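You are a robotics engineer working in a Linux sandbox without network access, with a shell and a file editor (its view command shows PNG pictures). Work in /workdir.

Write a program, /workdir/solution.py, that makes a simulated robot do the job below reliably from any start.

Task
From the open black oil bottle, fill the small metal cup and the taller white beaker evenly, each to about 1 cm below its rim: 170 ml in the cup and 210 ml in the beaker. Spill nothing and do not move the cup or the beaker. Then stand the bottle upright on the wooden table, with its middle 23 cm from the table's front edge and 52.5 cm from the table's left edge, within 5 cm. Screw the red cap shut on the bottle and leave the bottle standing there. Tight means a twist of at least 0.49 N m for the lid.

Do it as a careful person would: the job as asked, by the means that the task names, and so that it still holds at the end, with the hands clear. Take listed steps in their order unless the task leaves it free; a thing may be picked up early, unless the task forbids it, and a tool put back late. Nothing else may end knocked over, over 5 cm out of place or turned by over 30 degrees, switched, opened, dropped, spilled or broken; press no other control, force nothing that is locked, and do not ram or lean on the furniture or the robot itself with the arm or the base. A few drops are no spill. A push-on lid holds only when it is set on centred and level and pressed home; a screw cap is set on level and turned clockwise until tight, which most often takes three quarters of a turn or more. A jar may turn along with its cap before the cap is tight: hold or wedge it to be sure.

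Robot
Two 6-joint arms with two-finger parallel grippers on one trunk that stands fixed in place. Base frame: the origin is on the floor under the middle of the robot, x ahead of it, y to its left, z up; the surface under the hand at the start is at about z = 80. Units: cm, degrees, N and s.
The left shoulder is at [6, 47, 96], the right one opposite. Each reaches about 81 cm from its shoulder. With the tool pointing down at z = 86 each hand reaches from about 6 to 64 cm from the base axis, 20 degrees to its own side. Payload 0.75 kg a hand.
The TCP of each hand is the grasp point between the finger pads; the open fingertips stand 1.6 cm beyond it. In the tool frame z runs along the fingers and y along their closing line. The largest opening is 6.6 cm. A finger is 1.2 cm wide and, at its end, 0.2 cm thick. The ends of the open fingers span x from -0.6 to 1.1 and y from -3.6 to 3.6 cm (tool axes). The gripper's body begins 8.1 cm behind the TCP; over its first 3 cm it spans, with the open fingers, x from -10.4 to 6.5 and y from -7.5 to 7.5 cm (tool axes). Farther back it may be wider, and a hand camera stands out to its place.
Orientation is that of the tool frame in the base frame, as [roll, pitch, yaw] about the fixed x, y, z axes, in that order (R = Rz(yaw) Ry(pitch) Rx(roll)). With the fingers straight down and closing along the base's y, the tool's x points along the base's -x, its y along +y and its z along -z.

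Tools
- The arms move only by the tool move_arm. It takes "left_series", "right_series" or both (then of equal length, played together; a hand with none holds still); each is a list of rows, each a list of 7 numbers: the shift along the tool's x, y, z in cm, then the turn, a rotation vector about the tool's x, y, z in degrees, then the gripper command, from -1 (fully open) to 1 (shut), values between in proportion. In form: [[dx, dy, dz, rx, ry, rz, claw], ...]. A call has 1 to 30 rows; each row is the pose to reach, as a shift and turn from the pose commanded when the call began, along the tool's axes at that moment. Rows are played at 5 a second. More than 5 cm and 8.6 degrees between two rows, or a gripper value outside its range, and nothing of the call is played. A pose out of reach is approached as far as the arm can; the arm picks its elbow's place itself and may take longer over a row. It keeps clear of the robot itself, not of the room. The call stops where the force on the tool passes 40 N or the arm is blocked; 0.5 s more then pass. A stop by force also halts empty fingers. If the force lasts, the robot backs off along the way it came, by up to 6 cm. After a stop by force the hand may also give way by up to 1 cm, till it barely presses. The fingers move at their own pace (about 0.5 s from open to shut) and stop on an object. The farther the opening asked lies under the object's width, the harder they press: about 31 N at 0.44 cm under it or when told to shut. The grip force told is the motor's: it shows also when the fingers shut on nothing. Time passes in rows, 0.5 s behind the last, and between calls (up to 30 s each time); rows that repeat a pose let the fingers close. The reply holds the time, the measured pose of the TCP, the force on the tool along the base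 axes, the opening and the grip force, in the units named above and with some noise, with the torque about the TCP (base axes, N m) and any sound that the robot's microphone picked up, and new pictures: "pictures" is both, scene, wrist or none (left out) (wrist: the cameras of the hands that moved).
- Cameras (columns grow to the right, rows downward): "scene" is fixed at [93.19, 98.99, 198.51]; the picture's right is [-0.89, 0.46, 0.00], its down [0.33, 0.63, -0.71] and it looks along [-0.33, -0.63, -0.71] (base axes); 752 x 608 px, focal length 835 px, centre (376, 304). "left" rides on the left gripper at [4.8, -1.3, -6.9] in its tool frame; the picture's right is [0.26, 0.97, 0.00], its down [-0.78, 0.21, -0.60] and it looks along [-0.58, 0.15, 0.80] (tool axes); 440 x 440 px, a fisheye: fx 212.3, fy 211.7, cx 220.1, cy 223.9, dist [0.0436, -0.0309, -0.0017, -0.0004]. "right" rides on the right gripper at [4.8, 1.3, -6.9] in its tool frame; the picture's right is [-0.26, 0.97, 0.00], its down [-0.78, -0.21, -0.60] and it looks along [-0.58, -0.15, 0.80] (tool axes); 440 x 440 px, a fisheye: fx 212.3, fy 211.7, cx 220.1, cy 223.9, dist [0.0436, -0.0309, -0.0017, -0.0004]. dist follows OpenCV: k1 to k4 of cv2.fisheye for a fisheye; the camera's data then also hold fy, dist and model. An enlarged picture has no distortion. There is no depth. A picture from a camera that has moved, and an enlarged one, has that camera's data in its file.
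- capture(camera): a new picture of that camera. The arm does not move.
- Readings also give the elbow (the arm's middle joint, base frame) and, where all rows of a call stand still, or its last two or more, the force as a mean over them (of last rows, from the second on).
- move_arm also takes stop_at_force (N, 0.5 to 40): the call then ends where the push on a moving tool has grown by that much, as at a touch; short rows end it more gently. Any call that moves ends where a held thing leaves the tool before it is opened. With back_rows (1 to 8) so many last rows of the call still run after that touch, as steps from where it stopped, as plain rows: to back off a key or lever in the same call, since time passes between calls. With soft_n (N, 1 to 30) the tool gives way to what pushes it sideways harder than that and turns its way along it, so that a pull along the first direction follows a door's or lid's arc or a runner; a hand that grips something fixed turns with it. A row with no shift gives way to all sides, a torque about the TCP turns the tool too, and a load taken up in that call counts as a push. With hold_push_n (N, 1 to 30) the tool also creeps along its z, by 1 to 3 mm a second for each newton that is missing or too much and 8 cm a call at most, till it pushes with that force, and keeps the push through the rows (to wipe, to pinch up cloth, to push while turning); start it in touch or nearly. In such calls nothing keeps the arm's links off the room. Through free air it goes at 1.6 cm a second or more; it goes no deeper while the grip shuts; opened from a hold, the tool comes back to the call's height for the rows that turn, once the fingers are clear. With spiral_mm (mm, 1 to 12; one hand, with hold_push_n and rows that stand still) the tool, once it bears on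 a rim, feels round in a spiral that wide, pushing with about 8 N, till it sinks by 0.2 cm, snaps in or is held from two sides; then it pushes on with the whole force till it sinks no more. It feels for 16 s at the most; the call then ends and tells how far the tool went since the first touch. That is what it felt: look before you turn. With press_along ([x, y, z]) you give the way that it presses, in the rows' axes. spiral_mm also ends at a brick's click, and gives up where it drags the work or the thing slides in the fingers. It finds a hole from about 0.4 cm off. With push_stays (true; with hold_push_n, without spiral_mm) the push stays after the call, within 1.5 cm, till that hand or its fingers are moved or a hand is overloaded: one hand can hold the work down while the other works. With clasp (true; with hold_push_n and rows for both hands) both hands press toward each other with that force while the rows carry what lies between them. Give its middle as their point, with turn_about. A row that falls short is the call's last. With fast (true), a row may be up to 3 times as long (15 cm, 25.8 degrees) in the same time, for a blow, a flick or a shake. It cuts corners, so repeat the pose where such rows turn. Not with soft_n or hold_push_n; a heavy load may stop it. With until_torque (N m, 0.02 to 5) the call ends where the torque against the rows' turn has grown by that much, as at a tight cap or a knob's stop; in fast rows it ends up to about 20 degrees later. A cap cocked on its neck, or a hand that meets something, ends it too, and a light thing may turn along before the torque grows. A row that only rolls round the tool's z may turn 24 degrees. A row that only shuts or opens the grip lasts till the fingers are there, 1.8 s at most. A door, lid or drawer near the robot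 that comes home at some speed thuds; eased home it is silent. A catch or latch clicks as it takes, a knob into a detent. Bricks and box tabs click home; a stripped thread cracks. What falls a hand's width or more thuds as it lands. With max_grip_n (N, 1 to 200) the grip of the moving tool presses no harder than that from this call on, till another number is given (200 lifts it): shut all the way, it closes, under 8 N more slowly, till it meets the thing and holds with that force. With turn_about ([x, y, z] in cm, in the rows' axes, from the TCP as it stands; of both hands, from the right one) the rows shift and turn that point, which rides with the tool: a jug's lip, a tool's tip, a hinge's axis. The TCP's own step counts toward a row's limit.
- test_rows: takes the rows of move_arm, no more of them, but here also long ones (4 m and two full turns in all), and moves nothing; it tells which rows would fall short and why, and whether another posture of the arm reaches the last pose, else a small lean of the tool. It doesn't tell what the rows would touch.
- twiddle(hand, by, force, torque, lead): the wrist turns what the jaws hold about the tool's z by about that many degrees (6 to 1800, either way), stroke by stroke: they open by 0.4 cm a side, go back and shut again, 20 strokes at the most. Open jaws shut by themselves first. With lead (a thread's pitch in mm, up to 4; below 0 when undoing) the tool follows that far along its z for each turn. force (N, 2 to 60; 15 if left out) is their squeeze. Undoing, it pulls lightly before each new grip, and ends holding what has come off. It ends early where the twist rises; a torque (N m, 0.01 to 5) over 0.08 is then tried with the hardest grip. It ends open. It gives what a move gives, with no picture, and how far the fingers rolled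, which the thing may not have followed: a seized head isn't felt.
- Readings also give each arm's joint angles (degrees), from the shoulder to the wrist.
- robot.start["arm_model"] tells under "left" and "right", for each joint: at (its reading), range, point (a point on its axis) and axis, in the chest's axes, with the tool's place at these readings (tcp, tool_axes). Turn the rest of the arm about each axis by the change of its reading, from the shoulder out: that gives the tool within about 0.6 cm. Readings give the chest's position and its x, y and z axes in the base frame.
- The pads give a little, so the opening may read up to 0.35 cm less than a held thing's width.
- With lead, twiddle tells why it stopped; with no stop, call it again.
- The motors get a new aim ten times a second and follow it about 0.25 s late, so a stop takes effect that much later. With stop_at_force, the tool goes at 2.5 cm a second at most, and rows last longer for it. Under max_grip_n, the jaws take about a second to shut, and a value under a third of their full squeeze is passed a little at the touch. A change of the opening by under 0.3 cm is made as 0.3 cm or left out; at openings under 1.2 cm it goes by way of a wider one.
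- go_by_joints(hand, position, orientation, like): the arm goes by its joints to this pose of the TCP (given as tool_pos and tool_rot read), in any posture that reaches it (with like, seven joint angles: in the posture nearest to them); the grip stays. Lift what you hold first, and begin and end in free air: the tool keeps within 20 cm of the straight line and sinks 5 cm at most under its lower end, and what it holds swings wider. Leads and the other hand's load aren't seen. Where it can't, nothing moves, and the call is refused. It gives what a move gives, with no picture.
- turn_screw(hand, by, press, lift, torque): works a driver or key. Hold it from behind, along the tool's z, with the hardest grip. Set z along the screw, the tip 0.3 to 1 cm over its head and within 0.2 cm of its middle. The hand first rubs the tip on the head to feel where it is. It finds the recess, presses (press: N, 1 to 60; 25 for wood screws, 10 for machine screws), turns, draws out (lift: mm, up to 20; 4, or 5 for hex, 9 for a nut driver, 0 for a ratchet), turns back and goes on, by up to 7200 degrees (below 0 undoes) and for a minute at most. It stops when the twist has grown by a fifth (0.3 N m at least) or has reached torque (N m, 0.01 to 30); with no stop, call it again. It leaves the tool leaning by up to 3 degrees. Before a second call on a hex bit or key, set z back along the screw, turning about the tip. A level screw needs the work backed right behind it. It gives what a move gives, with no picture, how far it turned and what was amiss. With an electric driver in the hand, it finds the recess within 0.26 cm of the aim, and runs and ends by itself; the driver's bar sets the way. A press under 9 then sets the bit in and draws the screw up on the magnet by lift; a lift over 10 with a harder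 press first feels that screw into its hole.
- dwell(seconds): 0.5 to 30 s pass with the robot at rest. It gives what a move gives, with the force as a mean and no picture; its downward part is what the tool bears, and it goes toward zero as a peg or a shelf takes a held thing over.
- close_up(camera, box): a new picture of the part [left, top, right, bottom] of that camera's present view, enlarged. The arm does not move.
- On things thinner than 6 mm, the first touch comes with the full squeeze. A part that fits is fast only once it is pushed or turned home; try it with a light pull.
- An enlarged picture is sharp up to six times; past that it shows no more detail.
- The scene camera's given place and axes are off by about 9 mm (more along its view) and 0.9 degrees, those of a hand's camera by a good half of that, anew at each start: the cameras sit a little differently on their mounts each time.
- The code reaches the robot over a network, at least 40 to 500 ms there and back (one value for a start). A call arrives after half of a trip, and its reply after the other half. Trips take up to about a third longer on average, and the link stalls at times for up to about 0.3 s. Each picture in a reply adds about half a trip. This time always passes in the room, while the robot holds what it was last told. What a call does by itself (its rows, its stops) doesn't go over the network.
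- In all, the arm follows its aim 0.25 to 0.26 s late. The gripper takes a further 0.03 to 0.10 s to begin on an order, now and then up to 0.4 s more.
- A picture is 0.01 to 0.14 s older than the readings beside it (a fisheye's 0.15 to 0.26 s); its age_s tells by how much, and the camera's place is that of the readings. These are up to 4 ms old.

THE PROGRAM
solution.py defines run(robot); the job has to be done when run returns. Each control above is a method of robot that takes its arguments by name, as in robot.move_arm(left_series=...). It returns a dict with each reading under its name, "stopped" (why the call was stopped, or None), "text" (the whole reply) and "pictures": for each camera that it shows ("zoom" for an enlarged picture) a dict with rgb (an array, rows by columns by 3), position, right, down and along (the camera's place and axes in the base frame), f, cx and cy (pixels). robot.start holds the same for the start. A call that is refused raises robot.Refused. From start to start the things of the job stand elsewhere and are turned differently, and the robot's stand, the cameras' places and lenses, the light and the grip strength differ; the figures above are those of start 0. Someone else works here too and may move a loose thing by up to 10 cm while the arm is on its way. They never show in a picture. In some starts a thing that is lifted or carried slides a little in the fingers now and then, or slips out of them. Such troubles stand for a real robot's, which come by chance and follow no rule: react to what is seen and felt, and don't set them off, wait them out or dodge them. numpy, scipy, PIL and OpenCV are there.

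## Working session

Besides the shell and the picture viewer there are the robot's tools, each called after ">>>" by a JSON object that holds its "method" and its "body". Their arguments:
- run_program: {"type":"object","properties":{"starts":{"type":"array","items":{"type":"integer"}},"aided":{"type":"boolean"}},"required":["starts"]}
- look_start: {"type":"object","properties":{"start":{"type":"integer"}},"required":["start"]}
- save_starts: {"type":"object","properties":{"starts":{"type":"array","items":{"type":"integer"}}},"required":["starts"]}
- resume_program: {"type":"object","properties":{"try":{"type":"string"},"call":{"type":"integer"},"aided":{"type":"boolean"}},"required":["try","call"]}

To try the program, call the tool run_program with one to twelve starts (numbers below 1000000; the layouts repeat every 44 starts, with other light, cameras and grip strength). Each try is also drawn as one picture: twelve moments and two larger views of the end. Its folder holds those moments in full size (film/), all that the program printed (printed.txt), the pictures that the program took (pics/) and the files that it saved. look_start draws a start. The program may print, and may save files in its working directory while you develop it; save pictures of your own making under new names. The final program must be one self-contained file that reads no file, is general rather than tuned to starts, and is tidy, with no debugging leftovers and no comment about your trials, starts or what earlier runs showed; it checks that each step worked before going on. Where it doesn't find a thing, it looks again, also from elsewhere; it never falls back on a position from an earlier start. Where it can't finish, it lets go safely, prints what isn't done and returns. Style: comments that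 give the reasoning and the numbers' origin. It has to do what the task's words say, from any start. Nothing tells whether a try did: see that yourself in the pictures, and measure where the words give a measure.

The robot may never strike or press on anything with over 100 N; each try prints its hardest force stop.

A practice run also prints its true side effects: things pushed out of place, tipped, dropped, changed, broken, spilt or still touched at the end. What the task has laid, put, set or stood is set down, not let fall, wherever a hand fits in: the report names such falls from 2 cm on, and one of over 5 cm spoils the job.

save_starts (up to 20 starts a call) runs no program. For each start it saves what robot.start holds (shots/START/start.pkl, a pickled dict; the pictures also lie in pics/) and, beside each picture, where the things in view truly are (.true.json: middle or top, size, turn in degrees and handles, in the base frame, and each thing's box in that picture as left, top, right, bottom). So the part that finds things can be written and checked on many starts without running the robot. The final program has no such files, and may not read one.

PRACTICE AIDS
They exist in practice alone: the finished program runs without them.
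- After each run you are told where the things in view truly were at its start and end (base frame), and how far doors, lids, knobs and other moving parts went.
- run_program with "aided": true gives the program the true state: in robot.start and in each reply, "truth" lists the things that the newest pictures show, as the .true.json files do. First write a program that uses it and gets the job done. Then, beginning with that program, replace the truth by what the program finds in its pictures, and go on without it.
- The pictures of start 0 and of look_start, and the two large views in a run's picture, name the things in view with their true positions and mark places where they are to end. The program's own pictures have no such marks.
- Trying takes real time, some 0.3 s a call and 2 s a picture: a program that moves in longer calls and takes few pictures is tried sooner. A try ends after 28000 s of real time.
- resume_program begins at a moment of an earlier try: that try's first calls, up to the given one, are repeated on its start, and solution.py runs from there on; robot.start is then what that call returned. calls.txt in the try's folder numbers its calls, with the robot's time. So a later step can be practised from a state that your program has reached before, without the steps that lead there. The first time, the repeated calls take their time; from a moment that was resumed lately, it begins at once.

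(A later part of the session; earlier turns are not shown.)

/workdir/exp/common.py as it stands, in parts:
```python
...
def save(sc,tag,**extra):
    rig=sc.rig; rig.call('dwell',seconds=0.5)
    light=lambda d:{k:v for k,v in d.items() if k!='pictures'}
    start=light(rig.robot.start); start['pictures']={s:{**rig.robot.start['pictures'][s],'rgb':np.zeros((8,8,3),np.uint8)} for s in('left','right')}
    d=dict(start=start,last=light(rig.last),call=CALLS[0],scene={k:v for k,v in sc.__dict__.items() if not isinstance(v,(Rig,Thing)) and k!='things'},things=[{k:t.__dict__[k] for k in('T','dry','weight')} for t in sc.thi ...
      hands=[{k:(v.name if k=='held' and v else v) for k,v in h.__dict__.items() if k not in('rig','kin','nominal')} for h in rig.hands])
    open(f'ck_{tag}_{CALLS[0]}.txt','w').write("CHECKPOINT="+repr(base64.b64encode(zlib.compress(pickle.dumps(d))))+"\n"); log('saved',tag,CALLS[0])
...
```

>>> {"method": "run_program", "body": {"starts": [0], "aided": true}}

```text
start 0: the program ran to its end; ended at 586 s after 435 calls; force stops 0; side effects: none; picture: runs/021_start0/film.png
truly, at the start (base frame, cm): motor oil bottle middle [36.7, 0.8, 91.1], turned 4.0 degrees; oil cup middle [52.8, -16.8, 83.8], turned 176.0 degrees; coolant beaker middle [30.0, -23.2, 84.5], turned 167.0 degrees; long wooden table top [50.0, 2.5, 80.0], turned 90.0 degrees; lid middle [23.3, 13.0, 81.1], turned 90.0 degrees
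truly, at the end (base frame, cm): motor oil bottle middle [43.2, 2.9, 91.1], turned 90.0 degrees; oil cup middle [52.8, -16.8, 83.8], turned 176.0 degrees; coolant beaker middle [30.0, -23.2, 84.5], turned 167.0 degrees; long wooden table top [50.0, 2.5, 80.0], turned 90.0 degrees; lid middle [43.2, 2.9, 101.6], turned -18.0 degrees
The cup holds about 149 ml instead of 170.
```

```bash
cd /workdir; cut -c1-230 runs/021_start0/log.txt
```

```text
[13 2] off [-0.63  1.38  0.  ] cam [ 94. 100. 200.] [array([ 0.9, -0.1, -0.3,  0.3, -0.9, -2.5, -0.5,  0.6, -0.1]), array([-0.1,  0.1,  0.7,  1.1,  2.4, -2.3,  0.5,  1.5,  0.2])]
[13 2] bottle [36.29  2.01] [ 0.22 -0.17] -2.3
[13 2] cup [ 52.46 -15.55] [ 0.29 -0.13] 
[13 2] beaker [ 29.51 -22.09] [ 0.14 -0.27] 
[13 2] cap [22.72 14.13] [ 0.05 -0.26] 
[14 2] holds {(10.0, 11.0): 1.0, (0.0, 12.5): 1.0, (20.0, 12.5): 0.88} [(np.float64(0.74), (10.0, 11.0)), (np.float64(0.68), (0.0, 12.5)), (0.9, (20.0, 12.5)), (np.float64(0.66), (10.0, 11.0)), (np.float64(0.6), (0.0, 12.5)), (0.8
[14 2] travel left 0 27 [ -5. -14.  86.   0.  88.   0.]
[17 21] travel right 0 23 [ 90.  41.  88. -83.  83. 128.]
[18 27]    TEXT move_arm None ["right joints allow a turn about the tool's z of: [60.0, -280.0]"]
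[20 30]    TEXT move_arm None ["right joints allow a turn about the tool's z of: [50.0, -300.0]"]
[22 33]    TEXT move_arm None ["right joints allow a turn about the tool's z of: [40.0, -300.0]"]
[25 33] sight bottle 0.83 0.85 [ 0.05 -0.12] 0.1
[26 37]    TEXT move_arm None ["right joints allow a turn about the tool's z of: [40.0, -300.0]"]
[27 38]    TEXT move_arm None ["right joints allow a turn about the tool's z of: [40.0, -300.0]"]
[29 42]    TEXT move_arm None ["right joints allow a turn about the tool's z of: [40.0, -300.0]"]
[29 42] at r tcp [35.33  1.79 91.57] op 6.61 0.0 [36.7, 0.8, 91.1] 4.0 0 False 
[30 44]    TEXT move_arm None ["right joints allow a turn about the tool's z of: [40.0, -300.0]"]
[30 44] shut r tcp [35.33  1.81 91.6 ] op 5.74 30.8 [36.7, 0.6, 91.2] 4.0 1 False 
[31 46]    TEXT move_arm None ["right joints allow a turn about the tool's z of: [40.0, -300.0]"]
[32 48]    TEXT move_arm None ["right joints allow a turn about the tool's z of: [40.0, -300.0]"]
[33 50]    TEXT move_arm None ["right joints allow a turn about the tool's z of: [40.0, -300.0]"]
[33 50] lifted r tcp [35.39  1.87 93.12] op 5.74 30.7 [36.8, 0.6, 92.7] 3.0 1 True 
[34 50] pours cup [(np.float64(1.18), 135, 1, 1.0, np.float64(2.5)), (np.float64(1.18), 120, 1, 1.0, np.float64(2.5)), (np.float64(1.18), 150, 1, 0.87, np.float64(2.5)), (np.float64(1.17), 165, 1, 0.87, np.float64(2.5)), (np.float
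[34 50] travel right 0 23 [ 23.  13. 112. -45. -32.  36.]
[35 56]    TEXT move_arm None ["right joints allow a turn about the tool's z of: [130.0, -240.0]"]
[37 60]    TEXT move_arm None ["right joints allow a turn about the tool's z of: [130.0, -210.0]"]
[40 66]    TEXT move_arm None ["right joints allow a turn about the tool's z of: [200.0, -140.0]"]
[41 66]   gauge v 0.94 1.00 cam [-0.   -0.01 -0.01] b (np.float64(0.71), np.float64(0.5), array([-0.34, -0.01,  0.02,  0.  , -4.59,  0.  ])) level 0.0
[42 70]    TEXT move_arm None ["right joints allow a turn about the tool's z of: [230.0, -110.0]"]
[43 70]   gauge v 0.98 1.00 cam [-0.01 -0.02 -0.02] b (np.float64(0.67), np.float64(0.57), array([-0.19,  0.03, -0.13,  0.  , -1.28,  0.  ])) level 0.0
[44 73]    TEXT move_arm None ["right joints allow a turn about the tool's z of: [230.0, -110.0]"]
[45 73]   gauge v 0.99 1.00 cam [-0.01 -0.03 -0.03] b (np.float64(0.6), np.float64(0.54), array([-0.13, -0.  , -0.02,  0.  , -0.94,  0.  ])) level 0.0
[45 73]   t 72.6 tilt 74.00 read 73.96 V 0.0 Q 0.0 (array([-0.84, -0.14,  3.71]), ([61.4, -25.4, 89.4], 73))
[46 75]    TEXT move_arm None ["right joints allow a turn about the tool's z of: [230.0, -110.0]"]
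[47 75]   gauge v 0.99 1.00 cam [-0.01 -0.03 -0.03] b (np.float64(0.56), np.float64(0.55), array([-0.14, -0.01, -0.06,  0.  , -1.11,  0.  ])) level 0.0
[47 75]   t 74.7 tilt 74.50 read 74.54 V 0.0 Q 0.0 (array([-0.62,  0.02,  3.56]), ([61.2, -25.3, 89.3], 73))
[48 76]    TEXT move_arm None ["right joints allow a turn about the tool's z of: [230.0, -110.0]"]
[49 76]   gauge v 0.99 1.00 cam [-0.01 -0.03 -0.03] b (np.float64(0.57), np.float64(0.55), array([-0.13, -0.01, -0.03,  0.  , -0.75,  0.  ])) level 0.0
[49 76]   t 76.5 tilt 74.92 read 74.95 V 0.0 Q 0.0 (array([-0.62, -0.06,  3.5 ]), ([61.2, -25.3, 89.3], 74))
[50 78]    TEXT move_arm None ["right joints allow a turn about the tool's z of: [230.0, -110.0]"]
[51 78]   gauge v 0.99 1.00 cam [-0.01 -0.03 -0.03] b (np.float64(0.6), np.float64(0.54), array([-0.08,  0.01, -0.06,  0.  , -0.73,  0.  ])) level 0.0
[51 78]   t 78.3 tilt 75.28 read 75.30 V 0.0 Q 0.0 (array([-0.62, -0.01,  3.5 ]), ([61.2, -25.3, 89.4], 74))
[52 80]    TEXT move_arm None ["right joints allow a turn about the tool's z of: [230.0, -110.0]"]
[53 80]   gauge v 0.99 1.00 cam [-0.01 -0.03 -0.03] b (np.float64(0.74), np.float64(0.54), array([ 0.08,  0.02,  0.28,  0.  , -2.45,  0.  ])) level 0.0
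[53 80]   t 80.2 tilt 75.64 read 75.82 V 0.0 Q 0.0 (array([-0.84,  0.01,  3.35]), ([61.2, -25.3, 89.5], 74))
[54 82]    TEXT move_arm None ["right joints allow a turn about the tool's z of: [230.0, -110.0]"]
[55 82]   gauge v 0.97 0.99 cam [-0.01 -0.03 -0.03] b (np.float64(0.73), np.float64(0.56), array([ 0.04,  0.03,  0.29,  0.  , -2.13,  0.  ])) level 0.0
[55 82]   t 82.1 tilt 76.02 read 75.85 V 0.0 Q 0.0 (array([-0.43, -0.1 ,  2.61]), ([60.8, -25.2, 88.7], 74))
[56 84]    TEXT move_arm None ["right joints allow a turn about the tool's z of: [230.0, -110.0]"]
[57 84]   gauge v 0.97 1.00 cam [-0.01 -0.03 -0.02] b (np.float64(0.71), np.float64(0.56), array([ 0.05,  0.03,  0.26,  0.  , -2.22,  0.  ])) level 0.0
[57 84]   t 83.9 tilt 76.40 read 76.04 V 0.0 Q 0.0 (array([-0.68,  0.18,  2.64]), ([60.8, -25.5, 88.8], 75))
[58 86]    TEXT move_arm None ["right joints allow a turn about the tool's z of: [230.0, -110.0]"]
[59 86]   gauge v 0.98 1.00 cam [-0.01 -0.03 -0.03] b (np.float64(0.73), np.float64(0.56), array([ 0.04,  0.03,  0.3 ,  0.  , -2.21,  0.  ])) level 0.0
[59 86]   t 85.9 tilt 76.76 read 76.47 V 0.0 Q 0.0 (array([-0.78, -0.05,  3.12]), ([61.0, -25.5, 89.3], 75))
[60 88]    TEXT move_arm None ["right joints allow a turn about the tool's z of: [230.0, -110.0]"]
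[61 88]   gauge v 0.98 1.00 cam [-0.01 -0.03 -0.03] b (np.float64(0.66), np.float64(0.55), array([-0.09,  0.01, -0.02,  0.  , -0.58,  0.  ])) level 0.0
[61 88]   t 87.7 tilt 77.16 read 76.89 V 0.0 Q 0.0 (array([-0.51, -0.05,  3.19]), ([60.9, -25.5, 89.4], 75))
[62 90]    TEXT move_arm None ["right joints allow a turn about the tool's z of: [230.0, -110.0]"]
[63 90]   gauge v 0.99 1.00 cam [-0.01 -0.03 -0.03] b (np.float64(0.65), np.float64(0.52), array([ 0.01, -0.02,  0.16,  0.  , -0.21,  0.  ])) level 0.0
[63 90]   t 89.7 tilt 77.52 read 77.64 V 0.0 Q 0.0 (array([-0.89, -0.27,  3.83]), ([61.3, -25.4, 90.2], 76))
[64 92]    TEXT move_arm None ["right joints allow a turn about the tool's z of: [230.0, -110.0]"]
[65 92]   gauge v 0.98 1.00 cam [-0.01 -0.03 -0.03] b (np.float64(0.75), np.float64(0.53), array([ 0.07,  0.03,  0.34,  0.  , -2.68,  0.  ])) level 0.0
[65 92]   t 91.7 tilt 77.92 read 78.28 V 0.0 Q 0.0 (array([-0.87,  0.18,  3.4 ]), ([61.2, -25.4, 90.0], 77))
[66 94]    TEXT move_arm None ["right joints allow a turn about the tool's z of: [240.0, -110.0]"]
[67 94]   gauge v 0.97 1.00 cam [-0.01 -0.03 -0.03] b (np.float64(0.62), np.float64(0.55), array([-0.02, -0.01,  0.08,  0.  , -0.12,  0.  ])) level 0.0
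[67 94]   t 93.9 tilt 78.32 read 78.36 V 0.0 Q 0.0 (array([-0.57, -0.35,  2.77]), ([60.9, -25.4, 89.3], 77))
[68 96]    TEXT move_arm None ["right joints allow a turn about the tool's z of: [230.0, -110.0]"]
[69 96]   gauge v 0.98 1.00 cam [-0.01 -0.03 -0.03] b (np.float64(0.7), np.float64(0.54), array([ 0.05,  0.03,  0.37,  0.  , -2.65,  0.  ])) level 0.0
[69 96]   t 96.1 tilt 78.76 read 78.98 V 0.0 Q 0.0 (array([-0.88,  0.23,  3.21]), ([61.2, -25.5, 89.9], 78))
[70 98]    TEXT move_arm None ["right joints allow a turn about the tool's z of: [240.0, -110.0]"]
[71 98]   gauge v 0.98 1.00 cam [-0.01 -0.03 -0.03] b (np.float64(0.71), np.float64(0.54), array([ 0.03,  0.02,  0.32,  0.  , -2.33,  0.  ])) level 0.0
[71 98]   t 98.3 tilt 79.20 read 78.97 V 0.0 Q 0.0 (array([-0.83, -0.04,  2.69]), ([61.0, -25.6, 89.4], 78))
[72 100]    TEXT move_arm None ["right joints allow a turn about the tool's z of: [240.0, -110.0]"]
[73 100]   gauge v 0.97 1.00 cam [-0.01 -0.03 -0.03] b (np.float64(0.61), np.float64(0.55), array([-0.03, -0.02,  0.12,  0.  , -0.15,  0.  ])) level 0.0
[73 100]   t 100.2 tilt 79.64 read 79.44 V 0.0 Q 0.0 (array([-0.65, -0.3 ,  2.76]), ([61.0, -25.5, 89.5], 78))
[74 102]    TEXT move_arm None ["right joints allow a turn about the tool's z of: [240.0, -110.0]"]
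[75 102]   gauge v 0.98 1.00 cam [-0.01 -0.03 -0.03] b (np.float64(0.6), np.float64(0.53), array([ 0.03, -0.02,  0.09,  0.  , -0.27,  0.  ])) level 0.0
[75 102]   t 102.4 tilt 80.02 read 80.34 V 0.0 Q 0.0 (array([-0.62,  0.06,  3.09]), ([61.1, -25.4, 90.0], 79))
[76 104]    TEXT move_arm None ["right joints allow a turn about the tool's z of: [240.0, -110.0]"]
[77 104]   gauge v 0.98 1.00 cam [-0.01 -0.03 -0.02] b (np.float64(0.64), np.float64(0.54), array([ 0.02, -0.01,  0.12,  0.  , -0.13,  0.  ])) level 0.0
[77 104]   t 104.2 tilt 80.46 read 80.43 V 0.0 Q 0.0 (array([-0.69, -0.11,  3.06]), ([61.1, -25.4, 90.0], 79))
[78 106]    TEXT move_arm None ["right joints allow a turn about the tool's z of: [240.0, -110.0]"]
[79 106]   gauge v 0.98 1.00 cam [-0.01 -0.03 -0.03] b (np.float64(0.68), np.float64(0.53), array([ 0.03,  0.02,  0.35,  0.  , -2.5 ,  0.  ])) level 0.0
[79 106]   t 106.0 tilt 80.82 read 80.97 V 0.0 Q 0.0 (array([-0.73,  0.23,  2.98]), ([61.1, -25.4, 90.0], 80))
[80 108]    TEXT move_arm None ["right joints allow a turn about the tool's z of: [240.0, -100.0]"]
[81 108]   gauge v 0.97 0.99 cam [-0.01 -0.03 -0.03] b (np.float64(0.62), np.float64(0.54), array([-0.01, -0.02,  0.08,  0.  ,  0.03,  0.  ])) level 0.0
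[81 108]   t 108.3 tilt 81.18 read 80.94 V 0.0 Q 0.0 (array([-0.66, -0.23,  2.34]), ([60.9, -25.6, 89.4], 80))
[82 111]    TEXT move_arm None ["right joints allow a turn about the tool's z of: [240.0, -110.0]"]
[83 111]   gauge v 0.97 1.00 cam [-0.01 -0.03 -0.03] b (np.float64(0.63), np.float64(0.53), array([ 0.03, -0.02,  0.08,  0.  ,  0.01,  0.  ])) level 0.0
[83 111]   t 110.6 tilt 81.64 read 81.72 V 0.0 Q 0.0 (array([-0.65,  0.03,  2.78]), ([61.1, -25.4, 90.0], 80))
[84 112]    TEXT move_arm None ["right joints allow a turn about the tool's z of: [240.0, -110.0]"]
[85 112]   gauge v 0.97 1.00 cam [-0.01 -0.03 -0.03] b (np.float64(0.67), np.float64(0.54), array([-0.01, -0.02,  0.12,  0.  , -0.04,  0.  ])) level 0.0
[85 112]   t 112.4 tilt 82.10 read 82.15 V 0.0 Q 0.0 (array([-0.63,  0.01,  2.81]), ([61.1, -25.4, 90.1], 81))
[86 114]    TEXT move_arm None ["right joints allow a turn about the tool's z of: [240.0, -100.0]"]
[87 114]   gauge v 0.98 1.00 cam [-0.01 -0.03 -0.03] b (np.float64(0.68), np.float64(0.53), array([-0.  ,  0.02,  0.32,  0.  , -2.57,  0.  ])) level 0.0
[87 114]   t 114.2 tilt 82.46 read 82.58 V 0.0 Q 0.0 (array([-0.78,  0.31,  2.71]), ([61.1, -25.5, 90.1], 81))
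[88 116]    TEXT move_arm None ["right joints allow a turn about the tool's z of: [240.0, -100.0]"]
[89 116]   gauge v 0.97 0.98 cam [-0.01 -0.03 -0.03] b (np.float64(0.61), np.float64(0.55), array([-0.04, -0.  ,  0.13,  0.  ,  0.41,  0.  ])) level 0.0
[89 116]   t 116.4 tilt 82.82 read 82.67 V 0.0 Q 0.0 (array([-0.58, -0.38,  2.18]), ([60.9, -25.5, 89.6], 81))
[90 119]    TEXT move_arm None ["right joints allow a turn about the tool's z of: [240.0, -100.0]"]
[91 119]   gauge v 0.98 1.00 cam [-0.01 -0.03 -0.03] b (np.float64(0.67), np.float64(0.53), array([ 0.05,  0.01,  0.32,  0.  , -2.47,  0.  ])) level 0.0
[91 119]   t 118.7 tilt 83.26 read 83.24 V 0.0 Q 0.0 (array([-0.95,  0.37,  2.64]), ([61.2, -25.6, 90.2], 82))
[92 121]    TEXT move_arm None ["right joints allow a turn about the tool's z of: [240.0, -100.0]"]
[93 121]   gauge v 0.97 1.00 cam [-0.01 -0.03 -0.02] b (np.float64(0.65), np.float64(0.53), array([-0.03, -0.01,  0.1 ,  0.  ,  0.12,  0.  ])) level 0.0
[93 121]   t 121.2 tilt 83.72 read 83.67 V 0.0 Q 0.0 (array([-0.76, -0.41,  2.49]), ([61.1, -25.5, 90.0], 82))
[94 123]    TEXT move_arm None ["right joints allow a turn about the tool's z of: [240.0, -100.0]"]
[95 123]   gauge v 0.97 1.00 cam [-0.01 -0.03 -0.03] b (np.float64(0.66), np.float64(0.52), array([-0.01, -0.01,  0.12,  0.  , -0.11,  0.  ])) level 0.0
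[95 123]   t 123.3 tilt 84.22 read 84.38 V 0.0 Q 0.0 (array([-0.64, -0.02,  2.75]), ([61.1, -25.4, 90.4], 83))
[96 125]    TEXT move_arm None ["right joints allow a turn about the tool's z of: [240.0, -100.0]"]
[97 125]   gauge v 0.98 1.00 cam [-0.01 -0.03 -0.03] b (np.float64(0.65), np.float64(0.52), array([-0.  ,  0.02,  0.36,  0.  , -2.45,  0.  ])) level 0.0
[97 125]   t 125.2 tilt 84.64 read 84.81 V 0.0 Q 0.0 (array([-0.75,  0.22,  2.67]), ([61.1, -25.4, 90.5], 83))
[98 127]    TEXT move_arm None ["right joints allow a turn about the tool's z of: [240.0, -100.0]"]
[99 127]   gauge v 0.97 1.00 cam [-0.01 -0.03 -0.02] b (np.float64(0.62), np.float64(0.54), array([-0.05,  0.01,  0.14,  0.  ,  0.67,  0.  ])) level 0.0
[99 127]   t 127.4 tilt 85.02 read 85.20 V 0.0 Q 0.0 (array([-0.55, -0.43,  2.49]), ([60.9, -25.5, 90.4], 84))
[100 130]    TEXT move_arm None ["right joints allow a turn about the tool's z of: [240.0, -100.0]"]
[101 130]   gauge v 0.97 1.00 cam [-0.01 -0.03 -0.03] b (np.float64(0.67), np.float64(0.52), array([ 0.  ,  0.01,  0.34,  0.  , -2.37,  0.  ])) level 0.0
[101 130]   t 129.9 tilt 85.46 read 85.86 V 0.0 Q 0.0 (array([-0.77,  0.44,  2.91]), ([61.1, -25.5, 90.9], 84))
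[102 132]    TEXT move_arm None ["right joints allow a turn about the tool's z of: [240.0, -100.0]"]
[103 132]   gauge v 0.98 1.00 cam [-0.01 -0.03 -0.02] b (np.float64(0.68), np.float64(0.53), array([-0.01,  0.02,  0.33,  0.  , -2.4 ,  0.  ])) level 0.0
[103 132]   t 132.3 tilt 85.96 read 85.71 V 0.0 Q 0.0 (array([-0.73,  0.01,  2.48]), ([60.9, -25.6, 90.5], 84))
[104 134]    TEXT move_arm None ["right joints allow a turn about the tool's z of: [240.0, -100.0]"]
[105 134]   gauge v 0.97 1.00 cam [-0.01 -0.03 -0.02] b (np.float64(0.69), np.float64(0.54), array([-0.04,  0.02,  0.35,  0.  , -2.32,  0.  ])) level 0.0
[105 134]   t 134.1 tilt 86.44 read 86.53 V 0.0 Q 0.0 (array([-0.65, -0.01,  2.37]), ([60.9, -25.5, 90.5], 85))
[106 136]    TEXT move_arm None ["right joints allow a turn about the tool's z of: [240.0, -100.0]"]
[107 136]   gauge v 0.97 1.00 cam [-0.01 -0.03 -0.03] b (np.float64(0.69), np.float64(0.53), array([-0.03,  0.02,  0.33,  0.  , -2.25,  0.  ])) level 0.0
[107 136]   t 135.9 tilt 86.80 read 86.78 V 0.0 Q 0.0 (array([-0.77,  0.07,  2.29]), ([60.9, -25.7, 90.5], 85))
[108 138]    TEXT move_arm None ["right joints allow a turn about the tool's z of: [240.0, -100.0]"]
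[109 138]   gauge v 0.97 1.00 cam [-0.01 -0.03 -0.03] b (np.float64(0.69), np.float64(0.52), array([-0.03,  0.01,  0.34,  0.  , -2.31,  0.  ])) level 0.0
[109 138]   t 137.6 tilt 87.16 read 86.94 V 0.0 Q 0.0 (array([-0.75,  0.03,  2.39]), ([60.9, -25.6, 90.6], 86))
[110 139]    TEXT move_arm None ["right joints allow a turn about the tool's z of: [250.0, -100.0]"]
< truncated lines 132-381 >
... [-0.03 -0.05 -0.05] b (np.float64(0.91), np.float64(0.48), array([ 0.08,  0.  ,  0.17,  0.  , -2.33,  0.  ])) level 7.225000000000034
[288 336]   t 335.6 tilt 96.11 read 96.22 V 194.0 Q 0.0 (array([-0.85, -0.03,  2.46]), ([41.1, -26.7, 94.0], 95))
[289 338]    TEXT move_arm None ["right joints allow a turn about the tool's z of: [250.0, -90.0]"]
[290 338]   gauge v 0.99 0.92 cam [-0.03 -0.06 -0.05] b (np.float64(0.9), np.float64(0.48), array([ 0.09,  0.01,  0.2 ,  0.  , -2.26,  0.  ])) level 7.675000000000025
[290 338]   t 337.5 tilt 96.51 read 96.18 V 207.9 Q 3.5 (array([-0.72, -0.05,  2.46]), ([41.0, -26.6, 94.0], 95))
[291 340]    TEXT move_arm None ["right joints allow a turn about the tool's z of: [240.0, -100.0]"]
[293 343]   gauge v 0.99 0.93 cam [-0.03 -0.05 -0.05] b (np.float64(0.83), np.float64(0.58), array([ 0.07, -0.  ,  0.12,  0.  , -2.09,  0.  ])) level 7.255000000000034
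[293 343] settled beaker 194.9
[294 346]    TEXT move_arm None ["right joints allow a turn about the tool's z of: [250.0, -100.0]"]
[295 346]   gauge v 0.99 0.93 cam [-0.03 -0.06 -0.05] b (np.float64(0.84), np.float64(0.53), array([ 0.08,  0.01,  0.18,  0.  , -2.19,  0.  ])) level 7.255000000000034
[295 346]   t 345.9 tilt 93.51 read 93.67 V 194.9 Q 0.0 (array([-0.86, -0.01,  2.46]), ([41.2, -26.7, 93.5], 93))
[296 348]    TEXT move_arm None ["right joints allow a turn about the tool's z of: [250.0, -100.0]"]
[297 348]   gauge v 0.99 0.93 cam [-0.03 -0.06 -0.05] b (np.float64(0.83), np.float64(0.53), array([ 0.1 ,  0.  ,  0.17,  0.  , -2.24,  0.  ])) level 7.255000000000034
[297 348]   t 347.7 tilt 94.01 read 94.14 V 194.9 Q 0.0 (array([-0.81,  0.04,  2.51]), ([41.2, -26.7, 93.6], 93))
[298 350]    TEXT move_arm None ["right joints allow a turn about the tool's z of: [250.0, -100.0]"]
[299 350]   gauge v 0.98 0.93 cam [-0.03 -0.05 -0.05] b (np.float64(0.87), np.float64(0.53), array([ 0.06, -0.  ,  0.14,  0.  , -2.3 ,  0.  ])) level 7.255000000000034
[299 350]   t 349.6 tilt 94.37 read 94.26 V 194.9 Q 0.0 (array([-0.68,  0.11,  2.51]), ([41.0, -26.8, 93.7], 93))
[300 351]    TEXT move_arm None ["right joints allow a turn about the tool's z of: [250.0, -100.0]"]
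[301 351]   gauge v 0.99 0.94 cam [-0.03 -0.06 -0.05] b (np.float64(0.86), np.float64(0.52), array([ 0.05,  0.01,  0.16,  0.  , -2.26,  0.  ])) level 7.255000000000034
[301 351]   t 351.4 tilt 94.75 read 94.57 V 194.9 Q 0.0 (array([-0.74,  0.04,  2.51]), ([41.1, -26.7, 93.7], 93))
[302 353]    TEXT move_arm None ["right joints allow a turn about the tool's z of: [250.0, -100.0]"]
[303 353]   gauge v 0.99 0.94 cam [-0.03 -0.06 -0.05] b (np.float64(0.9), np.float64(0.48), array([ 0.1 ,  0.  ,  0.16,  0.  , -2.21,  0.  ])) level 7.255000000000034
[303 353]   t 353.4 tilt 95.11 read 95.57 V 194.9 Q 0.0 (array([-0.81,  0.05,  2.63]), ([41.1, -26.8, 94.0], 94))
[304 355]    TEXT move_arm None ["right joints allow a turn about the tool's z of: [250.0, -100.0]"]
[305 355]   gauge v 0.99 0.92 cam [-0.03 -0.05 -0.05] b (np.float64(0.82), np.float64(0.52), array([ 0.09, -0.  ,  0.15,  0.  , -2.36,  0.  ])) level 7.255000000000034
[305 355]   t 355.2 tilt 95.51 read 95.59 V 194.9 Q 0.0 (array([-0.71,  0.01,  2.45]), ([41.0, -26.6, 93.8], 94))
[306 357]    TEXT move_arm None ["right joints allow a turn about the tool's z of: [250.0, -90.0]"]
[307 357]   gauge v 0.97 0.92 cam [-0.03 -0.05 -0.05] b (np.float64(0.83), np.float64(0.52), array([ 0.08, -0.  ,  0.16,  0.  , -2.35,  0.  ])) level 7.255000000000034
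[307 357]   t 357.1 tilt 95.87 read 95.98 V 194.9 Q 0.0 (array([-0.77, -0.03,  2.37]), ([41.1, -26.7, 93.8], 95))
[308 359]    TEXT move_arm None ["right joints allow a turn about the tool's z of: [250.0, -90.0]"]
[309 359]   gauge v 0.97 0.94 cam [-0.03 -0.05 -0.05] b (np.float64(0.9), np.float64(0.48), array([ 0.07, -0.  ,  0.16,  0.  , -2.29,  0.  ])) level 7.255000000000034
[309 359]   t 358.9 tilt 96.25 read 96.32 V 194.9 Q 0.0 (array([-0.79, -0.  ,  2.52]), ([41.1, -26.7, 94.1], 95))
[310 361]    TEXT move_arm None ["right joints allow a turn about the tool's z of: [250.0, -90.0]"]
[311 361]   gauge v 0.97 0.93 cam [-0.03 -0.05 -0.05] b (np.float64(0.9), np.float64(0.48), array([ 0.08,  0.  ,  0.18,  0.  , -2.24,  0.  ])) level 7.285000000000033
[311 361]   t 360.8 tilt 96.61 read 96.71 V 195.9 Q 0.3 (array([-0.76, -0.01,  2.55]), ([41.0, -26.7, 94.1], 96))
[312 363]    TEXT move_arm None ["right joints allow a turn about the tool's z of: [250.0, -90.0]"]
[313 363]   gauge v 0.99 0.93 cam [-0.03 -0.05 -0.05] b (np.float64(0.9), np.float64(0.47), array([ 0.07,  0.  ,  0.16,  0.  , -2.45,  0.  ])) level 7.795000000000022
[313 363]   t 362.7 tilt 96.93 read 96.86 V 211.6 Q 4.4 (array([-0.72,  0.12,  2.47]), ([41.0, -26.7, 94.1], 96))
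[314 365]    TEXT move_arm None ["right joints allow a turn about the tool's z of: [240.0, -100.0]"]
[316 368]   gauge v 0.99 0.93 cam [-0.03 -0.06 -0.05] b (np.float64(0.8), np.float64(0.58), array([ 0.09,  0.  ,  0.13,  0.  , -2.07,  0.  ])) level 7.4050000000000304
[316 368] settled beaker 199.5
[317 371]    TEXT move_arm None ["right joints allow a turn about the tool's z of: [250.0, -100.0]"]
[318 371]   gauge v 0.98 0.93 cam [-0.03 -0.05 -0.05] b (np.float64(0.86), np.float64(0.53), array([ 0.09,  0.  ,  0.14,  0.  , -2.28,  0.  ])) level 7.4050000000000304
[318 371]   t 370.9 tilt 93.93 read 93.97 V 199.5 Q 0.0 (array([-0.71, -0.04,  2.51]), ([41.1, -26.6, 93.6], 93))
[319 373]    TEXT move_arm None ["right joints allow a turn about the tool's z of: [250.0, -100.0]"]
[320 373]   gauge v 0.99 0.92 cam [-0.03 -0.06 -0.05] b (np.float64(0.83), np.float64(0.53), array([ 0.07,  0.01,  0.17,  0.  , -2.36,  0.  ])) level 7.43500000000003
[320 373]   t 372.8 tilt 94.43 read 94.47 V 200.5 Q 0.5 (array([-0.86, -0.1 ,  2.47]), ([41.2, -26.6, 93.7], 93))
[321 374]    TEXT move_arm None ["right joints allow a turn about the tool's z of: [250.0, -100.0]"]
[322 374]   gauge v 0.98 0.93 cam [-0.03 -0.06 -0.06] b (np.float64(0.85), np.float64(0.52), array([ 0.07,  0.01,  0.17,  0.  , -2.31,  0.  ])) level 7.4050000000000304
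[322 374]   t 374.5 tilt 94.65 read 94.79 V 199.5 Q 0.0 (array([-0.77, -0.03,  2.53]), ([41.1, -26.7, 93.8], 94))
[323 376]    TEXT move_arm None ["right joints allow a turn about the tool's z of: [250.0, -100.0]"]
[324 376]   gauge v 0.99 0.93 cam [-0.03 -0.05 -0.05] b (np.float64(0.84), np.float64(0.52), array([ 0.08,  0.  ,  0.18,  0.  , -2.17,  0.  ])) level 7.43500000000003
[324 376]   t 376.4 tilt 94.99 read 94.94 V 200.5 Q 0.0 (array([-0.77, -0.08,  2.47]), ([41.1, -26.7, 93.7], 94))
[325 378]    TEXT move_arm None ["right joints allow a turn about the tool's z of: [250.0, -100.0]"]
[326 378]   gauge v 0.98 0.92 cam [-0.03 -0.05 -0.05] b (np.float64(0.89), np.float64(0.48), array([ 0.08,  0.  ,  0.18,  0.  , -2.27,  0.  ])) level 7.43500000000003
[326 378]   t 378.2 tilt 95.37 read 95.35 V 200.5 Q 0.3 (array([-0.79, -0.09,  2.42]), ([41.1, -26.6, 93.8], 94))
[327 380]    TEXT move_arm None ["right joints allow a turn about the tool's z of: [250.0, -100.0]"]
[328 380]   gauge v 1.00 0.93 cam [-0.03 -0.06 -0.06] b (np.float64(0.91), np.float64(0.48), array([ 0.08,  0.  ,  0.17,  0.  , -2.18,  0.  ])) level 7.4050000000000304
[328 380]   t 380.1 tilt 95.65 read 95.91 V 199.5 Q 0.0 (array([-0.85, -0.05,  2.46]), ([41.1, -26.7, 93.9], 95))
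[329 382]    TEXT move_arm None ["right joints allow a turn about the tool's z of: [250.0, -100.0]"]
[330 382]   gauge v 0.97 0.94 cam [-0.03 -0.05 -0.05] b (np.float64(0.9), np.float64(0.48), array([ 0.09,  0.01,  0.2 ,  0.  , -2.28,  0.  ])) level 7.4050000000000304
[330 382]   t 382.0 tilt 96.03 read 96.20 V 199.5 Q 0.0 (array([-0.81, -0.05,  2.58]), ([41.1, -26.7, 94.1], 95))
[331 384]    TEXT move_arm None ["right joints allow a turn about the tool's z of: [250.0, -90.0]"]
[332 384]   gauge v 0.98 0.94 cam [-0.03 -0.06 -0.05] b (np.float64(0.91), np.float64(0.48), array([ 0.1 ,  0.  ,  0.17,  0.  , -2.27,  0.  ])) level 7.43500000000003
[332 384]   t 383.9 tilt 96.41 read 96.54 V 200.5 Q 0.2 (array([-0.79,  0.01,  2.54]), ([41.1, -26.7, 94.1], 95))
[333 386]    TEXT move_arm None ["right joints allow a turn about the tool's z of: [250.0, -90.0]"]
[334 386]   gauge v 0.97 0.93 cam [-0.03 -0.05 -0.05] b (np.float64(0.91), np.float64(0.47), array([ 0.08,  0.  ,  0.16,  0.  , -2.37,  0.  ])) level 7.465000000000029
[334 386]   t 385.6 tilt 96.69 read 96.67 V 201.4 Q 0.5 (array([-0.76,  0.03,  2.43]), ([41.0, -26.7, 94.0], 95))
[335 388]    TEXT move_arm None ["right joints allow a turn about the tool's z of: [250.0, -90.0]"]
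[336 388]   gauge v 0.97 0.93 cam [-0.03 -0.06 -0.06] b (np.float64(0.9), np.float64(0.47), array([ 0.06, -0.  ,  0.15,  0.  , -2.33,  0.  ])) level 7.4950000000000285
[336 388]   t 387.5 tilt 96.89 read 96.81 V 202.3 Q 0.5 (array([-0.7 ,  0.04,  2.45]), ([41.0, -26.7, 94.1], 96))
[337 389]    TEXT move_arm None ["right joints allow a turn about the tool's z of: [250.0, -90.0]"]
[338 389]   gauge v 0.98 0.94 cam [-0.03 -0.06 -0.05] b (np.float64(0.91), np.float64(0.47), array([ 0.08,  0.  ,  0.17,  0.  , -2.38,  0.  ])) level 8.005000000000019
[338 389]   t 389.3 tilt 97.11 read 97.75 V 218.1 Q 4.5 (array([-0.87, -0.07,  2.67]), ([41.1, -26.7, 94.5], 97))
[339 392]    TEXT move_arm None ["right joints allow a turn about the tool's z of: [240.0, -100.0]"]
[341 395]   gauge v 0.99 0.93 cam [-0.03 -0.05 -0.05] b (np.float64(0.8), np.float64(0.57), array([ 0.1 , -0.  ,  0.15,  0.  , -2.03,  0.  ])) level 7.645000000000025
[341 395] settled beaker 206.9
[342 402]    TEXT move_arm None ["right joints allow a turn about the tool's z of: [130.0, -210.0]"]
[343 405]    TEXT move_arm None ["right joints allow a turn about the tool's z of: [110.0, -230.0]"]
[344 406] saved beaker 344
[345 406] cap 55.0 [0.88, np.float64(0.64), np.float64(0.63), np.float64(0.57)]
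[345 406] travel left 0 21 [  47.   30.   87.   25.   88. -139.]
[353 421] sight cap 1.0 1.0 [-0.19  0.16] 0.0
[357 430] at l tcp [22.84 14.27 82.31] op 6.61 0.0 [23.3, 13.0, 81.1] 90.0 0 False 
[358 432] shut l tcp [22.89 14.26 82.32] op 3.84 31.2 [23.4, 12.8, 81.1] 90.0 0 False 
[359 434] lifted l tcp [22.92 14.22 84.12] op 3.84 31.2 [23.4, 12.8, 82.9] 90.0 0 True 
[359 434] travel left 0 23 [ -5. -14.  86.   0.  73.   0.]
[362 447] travel right 0 19 [ 38.  30.  84. -86. -51.  69.]
[363 450]    TEXT move_arm None ["right joints allow a turn about the tool's z of: [110.0, -240.0]"]
[365 454]    TEXT move_arm None ["right joints allow a turn about the tool's z of: [100.0, -240.0]"]
[366 454] stand [0. 0. 0.] 90.0
[367 456]    TEXT move_arm None ["right joints allow a turn about the tool's z of: [110.0, -230.0]"]
[370 456] track (np.float64(0.87), np.float64(0.59), array([ 0.29, -0.24, -0.52,  0.  , -1.48,  0.  ]))
[371 459]    TEXT move_arm None ["right joints allow a turn about the tool's z of: [120.0, -230.0]"]
[372 461]    TEXT move_arm None ["right joints allow a turn about the tool's z of: [120.0, -230.0]"]
[373 463]    TEXT move_arm None ["right joints allow a turn about the tool's z of: [120.0, -220.0]"]
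[374 465]    TEXT move_arm None ["right joints allow a turn about the tool's z of: [120.0, -220.0]"]
[375 466]    TEXT move_arm None ["right joints allow a turn about the tool's z of: [120.0, -220.0]"]
[376 468]    TEXT move_arm None ["right joints allow a turn about the tool's z of: [120.0, -220.0]"]
[377 471]    TEXT move_arm None ["right joints allow a turn about the tool's z of: [120.0, -220.0]"]
[377 471] down 1.39 r tcp [42.29  3.45 91.61] op 5.7 29.6 [43.1, 3.0, 91.2] 91.0 0 True 
[378 471]    TEXT move_arm None ["right joints allow a turn about the tool's z of: [120.0, -220.0]"]
[379 473]    TEXT move_arm None ["right joints allow a turn about the tool's z of: [120.0, -220.0]"]
[380 475]    TEXT move_arm None ["right joints allow a turn about the tool's z of: [120.0, -220.0]"]
[380 475] regrip r tcp [42.29  3.46 91.62] op 5.7 30.8 [43.1, 3.0, 91.2] 91.0 0 False 
[381 476] saved stood 381
[381 476] stroke 13 55.215359370005814
[381 476] travel left 0 26 [ 58.  24.  62. -22.  67.  41.]
[387 484] mouth 0.98 1.0 [0.02 0.27 0.06] cap (np.float64(1.0), np.float64(0.71), array([ 0.08,  0.01, -0.15,  0.  , -0.8 ,  0.  ]))
[392 490] mouth 0.91 0.64 [-0.02  0.35  0.05] cap (np.float64(1.0), np.float64(0.73), array([ 0.09,  0.01, -0.15,  0.  , -0.61,  0.  ]))
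[396 497] over l tcp [ 42.22   4.21 105.36] op 3.84 31.2 [43.1, 2.9, 104.3] -110.0 0 True 
[404 510] sunk 2.50 l tcp [ 42.39   4.18 102.89] op 3.84 31.2 [43.3, 2.8, 101.9] -110.0 0 True 
[405 513] turn 15 twist 0.03 own 0.05 l tcp [ 42.49   4.23 102.88] op 3.84 30.8 [43.3, 2.8, 101.8] -125.0 0 True 
[406 516] turn 30 twist -0.04 own -0.02 l tcp [ 42.6    4.32 102.9 ] op 3.84 30.9 [43.4, 2.8, 101.8] -140.0 0 True 
[407 518] turn 45 twist 0.14 own 0.12 l tcp [ 42.71   4.34 102.92] op 3.84 31.0 [43.4, 2.8, 101.8] -155.0 0 True 
[408 521] turn 60 twist -0.08 own -0.12 l tcp [ 42.75   4.36 102.9 ] op 3.84 31.1 [43.3, 2.8, 101.8] -170.0 0 True 
[409 524] turn 75 twist -0.20 own -0.26 l tcp [ 42.74   4.33 102.91] op 3.84 31.1 [43.2, 2.8, 101.8] 174.0 0 True 
[410 526] turn 90 twist -0.03 own -0.14 l tcp [ 42.79   4.24 102.98] op 3.84 31.2 [43.2, 2.9, 101.8] 160.0 1 True 
[414 537] turn 105 twist -0.01 own -0.05 l tcp [ 42.5    4.17 102.95] op 3.8 30.6 [43.3, 2.8, 101.7] 144.0 0 True 
[415 539] turn 120 twist 0.03 own 0.04 l tcp [ 42.63   4.23 102.96] op 3.8 30.7 [43.3, 2.8, 101.7] 129.0 0 True 
[416 542] turn 135 twist -0.09 own -0.13 l tcp [ 42.71   4.23 102.96] op 3.8 30.4 [43.3, 2.8, 101.7] 114.0 0 True 
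[417 545] turn 150 twist -0.07 own -0.18 l tcp [ 42.75   4.24 102.94] op 3.8 31.0 [43.3, 2.8, 101.7] 99.0 0 True 
[418 547] turn 165 twist 0.19 own 0.24 l tcp [ 42.68   4.24 102.97] op 3.8 31.3 [43.2, 2.8, 101.7] 84.0 1 True 
[419 550] turn 180 twist -0.13 own -0.21 l tcp [ 42.63   4.27 102.99] op 3.8 30.5 [43.1, 2.9, 101.7] 69.0 1 True 
[423 561] turn 195 twist -0.07 own 0.15 l tcp [ 42.53   4.21 103.04] op 3.88 31.0 [43.2, 2.9, 101.6] 54.0 0 True 
[424 563] turn 210 twist 0.00 own 0.06 l tcp [ 42.63   4.22 103.05] op 3.88 30.8 [43.3, 2.8, 101.6] 39.0 0 True 
[425 566] turn 225 twist 0.01 own -0.1 l tcp [ 42.63   4.22 103.05] op 3.88 30.5 [43.2, 2.8, 101.6] 24.0 0 True 
[426 568] turn 240 twist -0.01 own -0.17 l tcp [ 42.65   4.23 103.06] op 3.88 31.0 [43.2, 2.9, 101.6] 9.0 0 True 
[427 571] turn 255 twist 0.38 own 0.75 l tcp [ 42.73   4.26 103.08] op 3.88 30.8 [43.2, 2.9, 101.6] -5.0 0 True 
[428 574] turn 270 twist 0.63 own 0.71 l tcp [ 42.91   4.26 103.1 ] op 3.88 30.6 [43.3, 3.0, 101.6] -19.0 1 True 
[432 580]    TEXT move_arm None ["right joints allow a turn about the tool's z of: [120.0, -220.0]"]
[433 582]    TEXT move_arm None ["right joints allow a turn about the tool's z of: [120.0, -220.0]"]
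[434 586]    TEXT move_arm None ["right joints allow a turn about the tool's z of: [130.0, -220.0]"]
[435 586] DONE 586.1
```

View /workdir/runs/021_start0/film.png

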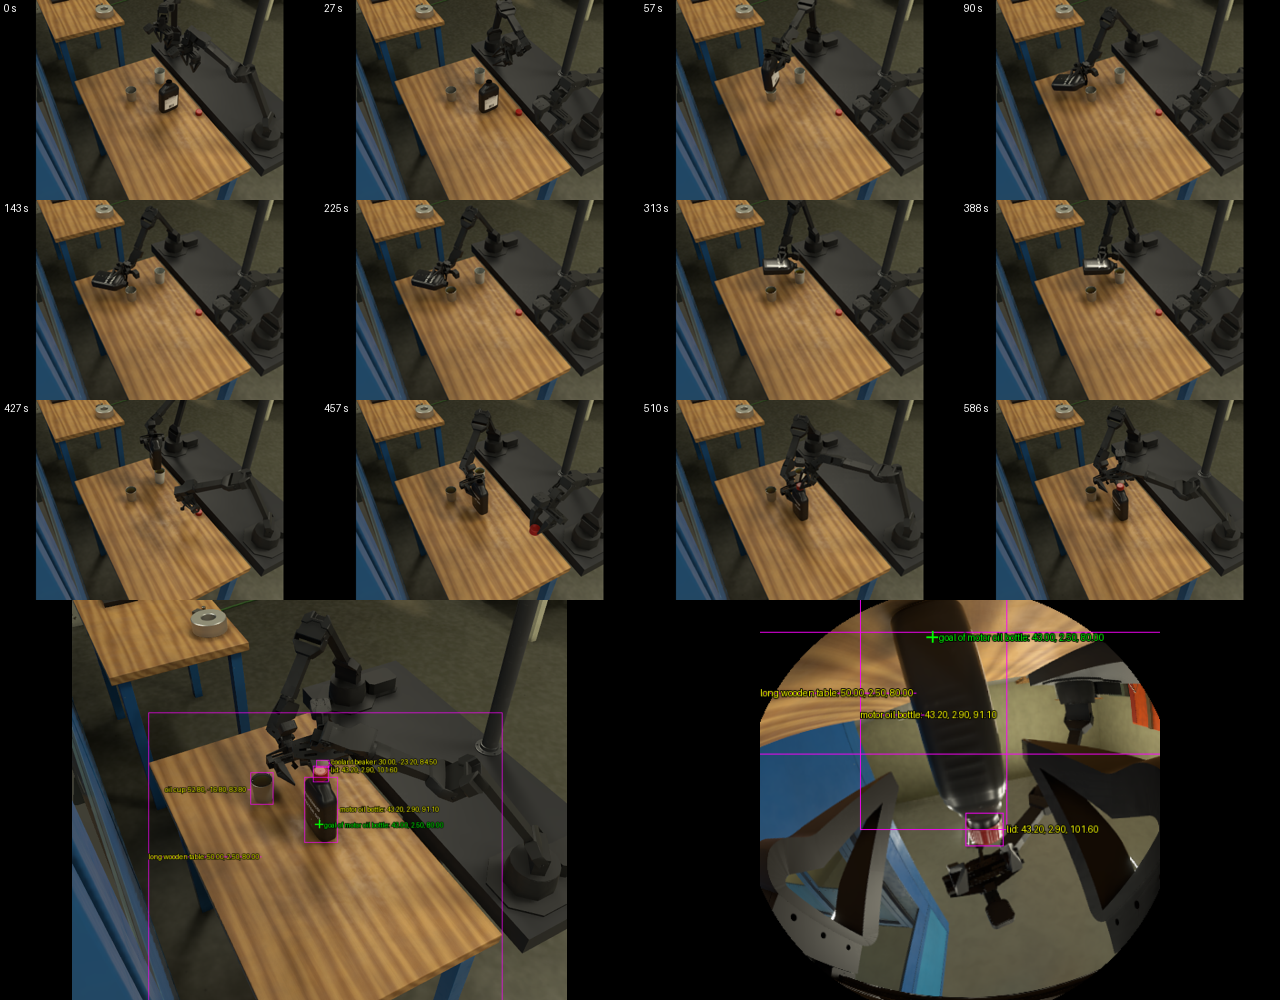

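```bash
cd /workdir && grep -E " tilt |settled" runs/021_start0/log.txt | awk '{ if ($3=="settled") print $0; else if ($10!="0.0") printf "%s %s %s V%s Q%s | ", $1,$6,$8,$10,$12 }' | cut -c1-900; cat > dev/walls.py <<'EOF'
import pickle,sys,numpy as np,cv2
from PIL import Image
def walls(d):
    f=open(d+'/walls.pkl','rb');out=[]
    while True:
        try: out.append(pickle.load(f))
        except EOFError: return out
if __name__=='__main__':
    W=[w for w in walls(sys.argv[1]) if w[1]=='wall' and int(sys.argv[2])<=w[0]<=int(sys.argv[3])][::int(sys.argv[4]) if len(sys.argv)>4 else 1]
    ims=[]
    for w in W:
        c=w[5].astype(np.float32);seen=w[6];im=255*(c/255)**0.7*np.where(seen,1,0.35)[...,None]
        b=(c[...,2]+2)/(c[...,:2].mean(2)+2);g=np.repeat((np.clip(b,0,1)*255*seen)[...,None],3,2)
        im=np.concatenate([im,g],0) if False else np.concatenate([im[:200],g[:200]],0)
        im=cv2.resize(im.astype(np.uint8),None,fx=2,fy=1);im=np.ascontiguousarray(np.pad(im,((14,0),(0,2),(0,0))));cv2.putText(im,str(w[0]),(2,11),0,0.4,(255,255,0));ims.append(im)
    n=16
    while len(ims)%n: ims.append(ims[0]*0)
    Image.fromarray(np.concatenate([np.concatenate(ims[i:i+n],1) for i in range(0,len(ims),n)],0)).save('/workdir/m.png')
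EOF
python3 dev/walls.py runs/021_start0 118 215
```

```text
[125 90.08 90.03 V61.4 Q0.0 | [127 90.42 90.56 V75.2 Q7.7 | [129 90.67 90.64 V89.4 Q7.8 | [131 90.91 90.85 V101.5 Q7.1 | [133 91.19 91.21 V114.6 Q6.5 | [135 91.49 91.61 V126.4 Q6.6 | [137 91.74 92.14 V139.2 Q6.8 | [139 91.85 92.06 V153.2 Q7.4 | [142 170] settled cup 143.5
[144 88.85 89.31 V143.5 Q0.0 | [146 89.35 89.22 V143.5 Q0.0 | [148 89.75 89.83 V143.5 Q0.0 | [150 90.11 90.17 V143.5 Q0.0 | [152 90.47 90.68 V143.5 Q0.0 | [154 90.87 91.01 V160.2 Q4.3 | [157 188] settled cup 145.3
[159 87.87 87.64 V145.3 Q0.0 | [161 88.37 88.10 V145.3 Q0.0 | [163 88.79 88.73 V145.3 Q0.0 | [165 89.15 89.06 V145.3 Q0.0 | [167 89.51 89.66 V145.3 Q0.0 | [169 89.85 90.06 V145.3 Q0.0 | [171 90.21 90.44 V145.3 Q0.0 | [173 90.55 90.65 V144.4 Q0.0 | [175 90.91 91.09 V162.0 Q4.7 | [178 210] settled cup 147.0
[180 87.91 87.96 V147.0 Q0.0 | [182 88.41 88.16 V147.0 Q0.0 | [184 88.77 88.78 V147.0 Q0.0 | [186 89.11 89.17 V147.0 Q0.0 | [188 89.47 89.42 V147.0 Q0.0 | [190 89.83 89.77 V146.1 Q0.0 | [192 90.19 90.01 V147.0 Q0.0 | [194 90.53 90.59 V146.1 Q0.0 | [196 90.93 90.73 V147.0 Q0.0 | [198 91.29 91.08 V164.7 Q5.0 | [201 234] settled cup 148.8
[253 95.01 95.59 V106.5 Q0.0 | [255 95.39 95.47 V123.6 Q9.0 | [257 95.64 96.03 V136.7 Q7.9 | [259 95.90 96.22 V149.0 Q6.7 | [261 96.18 96.61 V159.6 Q6.2 | [263 96.46 96.71 V172.2 Q6.3 | [265 96.67 96.95 V180.3 Q5.6 | [267 96.79 97.12 V189.4 Q4.9 | [269 96.81 97.14 V196.8 Q4.6 | [271 96.73 97.42 V203.2 Q3.7 | [274 322] settled beaker 194.0
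[276 93.73 94.30 V194.0 Q0.0 | [278 94.23 94.26 V194.0 Q0.0 | [280 94.61 94.71 V194.0 Q0.0 | [282 94.99 95.20 V194.0 Q0.0 | [284 95.37 95.47 V194.0 Q0.0 | [286 95.75 96.07 V194.0 Q0.0 | [288 96.11 96.22 V194.0 Q0.0 | [290 96.51 96.18 V207.9 Q3.5 | [293 343] settled beaker 194.9
[295 93.51 93.67 V194.9 Q0.0 | [297 94.01 94.14 V194.9 Q0.0 | [299 94.37 94.26 V194.9 Q0.0 | [301 94.75 94.57 V194.9 Q0.0 | [303 95.11 95.57 V194.9 Q0.0 | [305 95.51 95.59 V194.9 Q0.0 | [307 95.87 95.98 V194.9 Q0.0 | [309 96.25 96.32 V194.9 Q0.0 | [311 96.61 96.71 V195.9 Q0.3 | [313 96.93 96.86 V211.6 Q4.4 | [316 368] settled beaker 199.5
[318 93.93 93.97 V199.5 Q0.0 | [320 94.43 94.47 V200.5 Q0.5 | [322 94.65 94.79 V199.5 Q0.0 | [324 94.99 94.94 V200.5 Q0.0 | [326 95.37 95.35 V200.5 Q0.3 | [328 95.65 95.91 V199.5 Q0.0 | [330 96.03 96.20 V199.5 Q0.0 | [332 96.41 96.54 V200.5 Q0.2 | [334 96.69 96.67 V201.4 Q0.5 | [336 96.89 96.81 V202.3 Q0.5 | [338 97.11 97.75 V218.1 Q4.5 | [341 395] settled beaker 206.9
```

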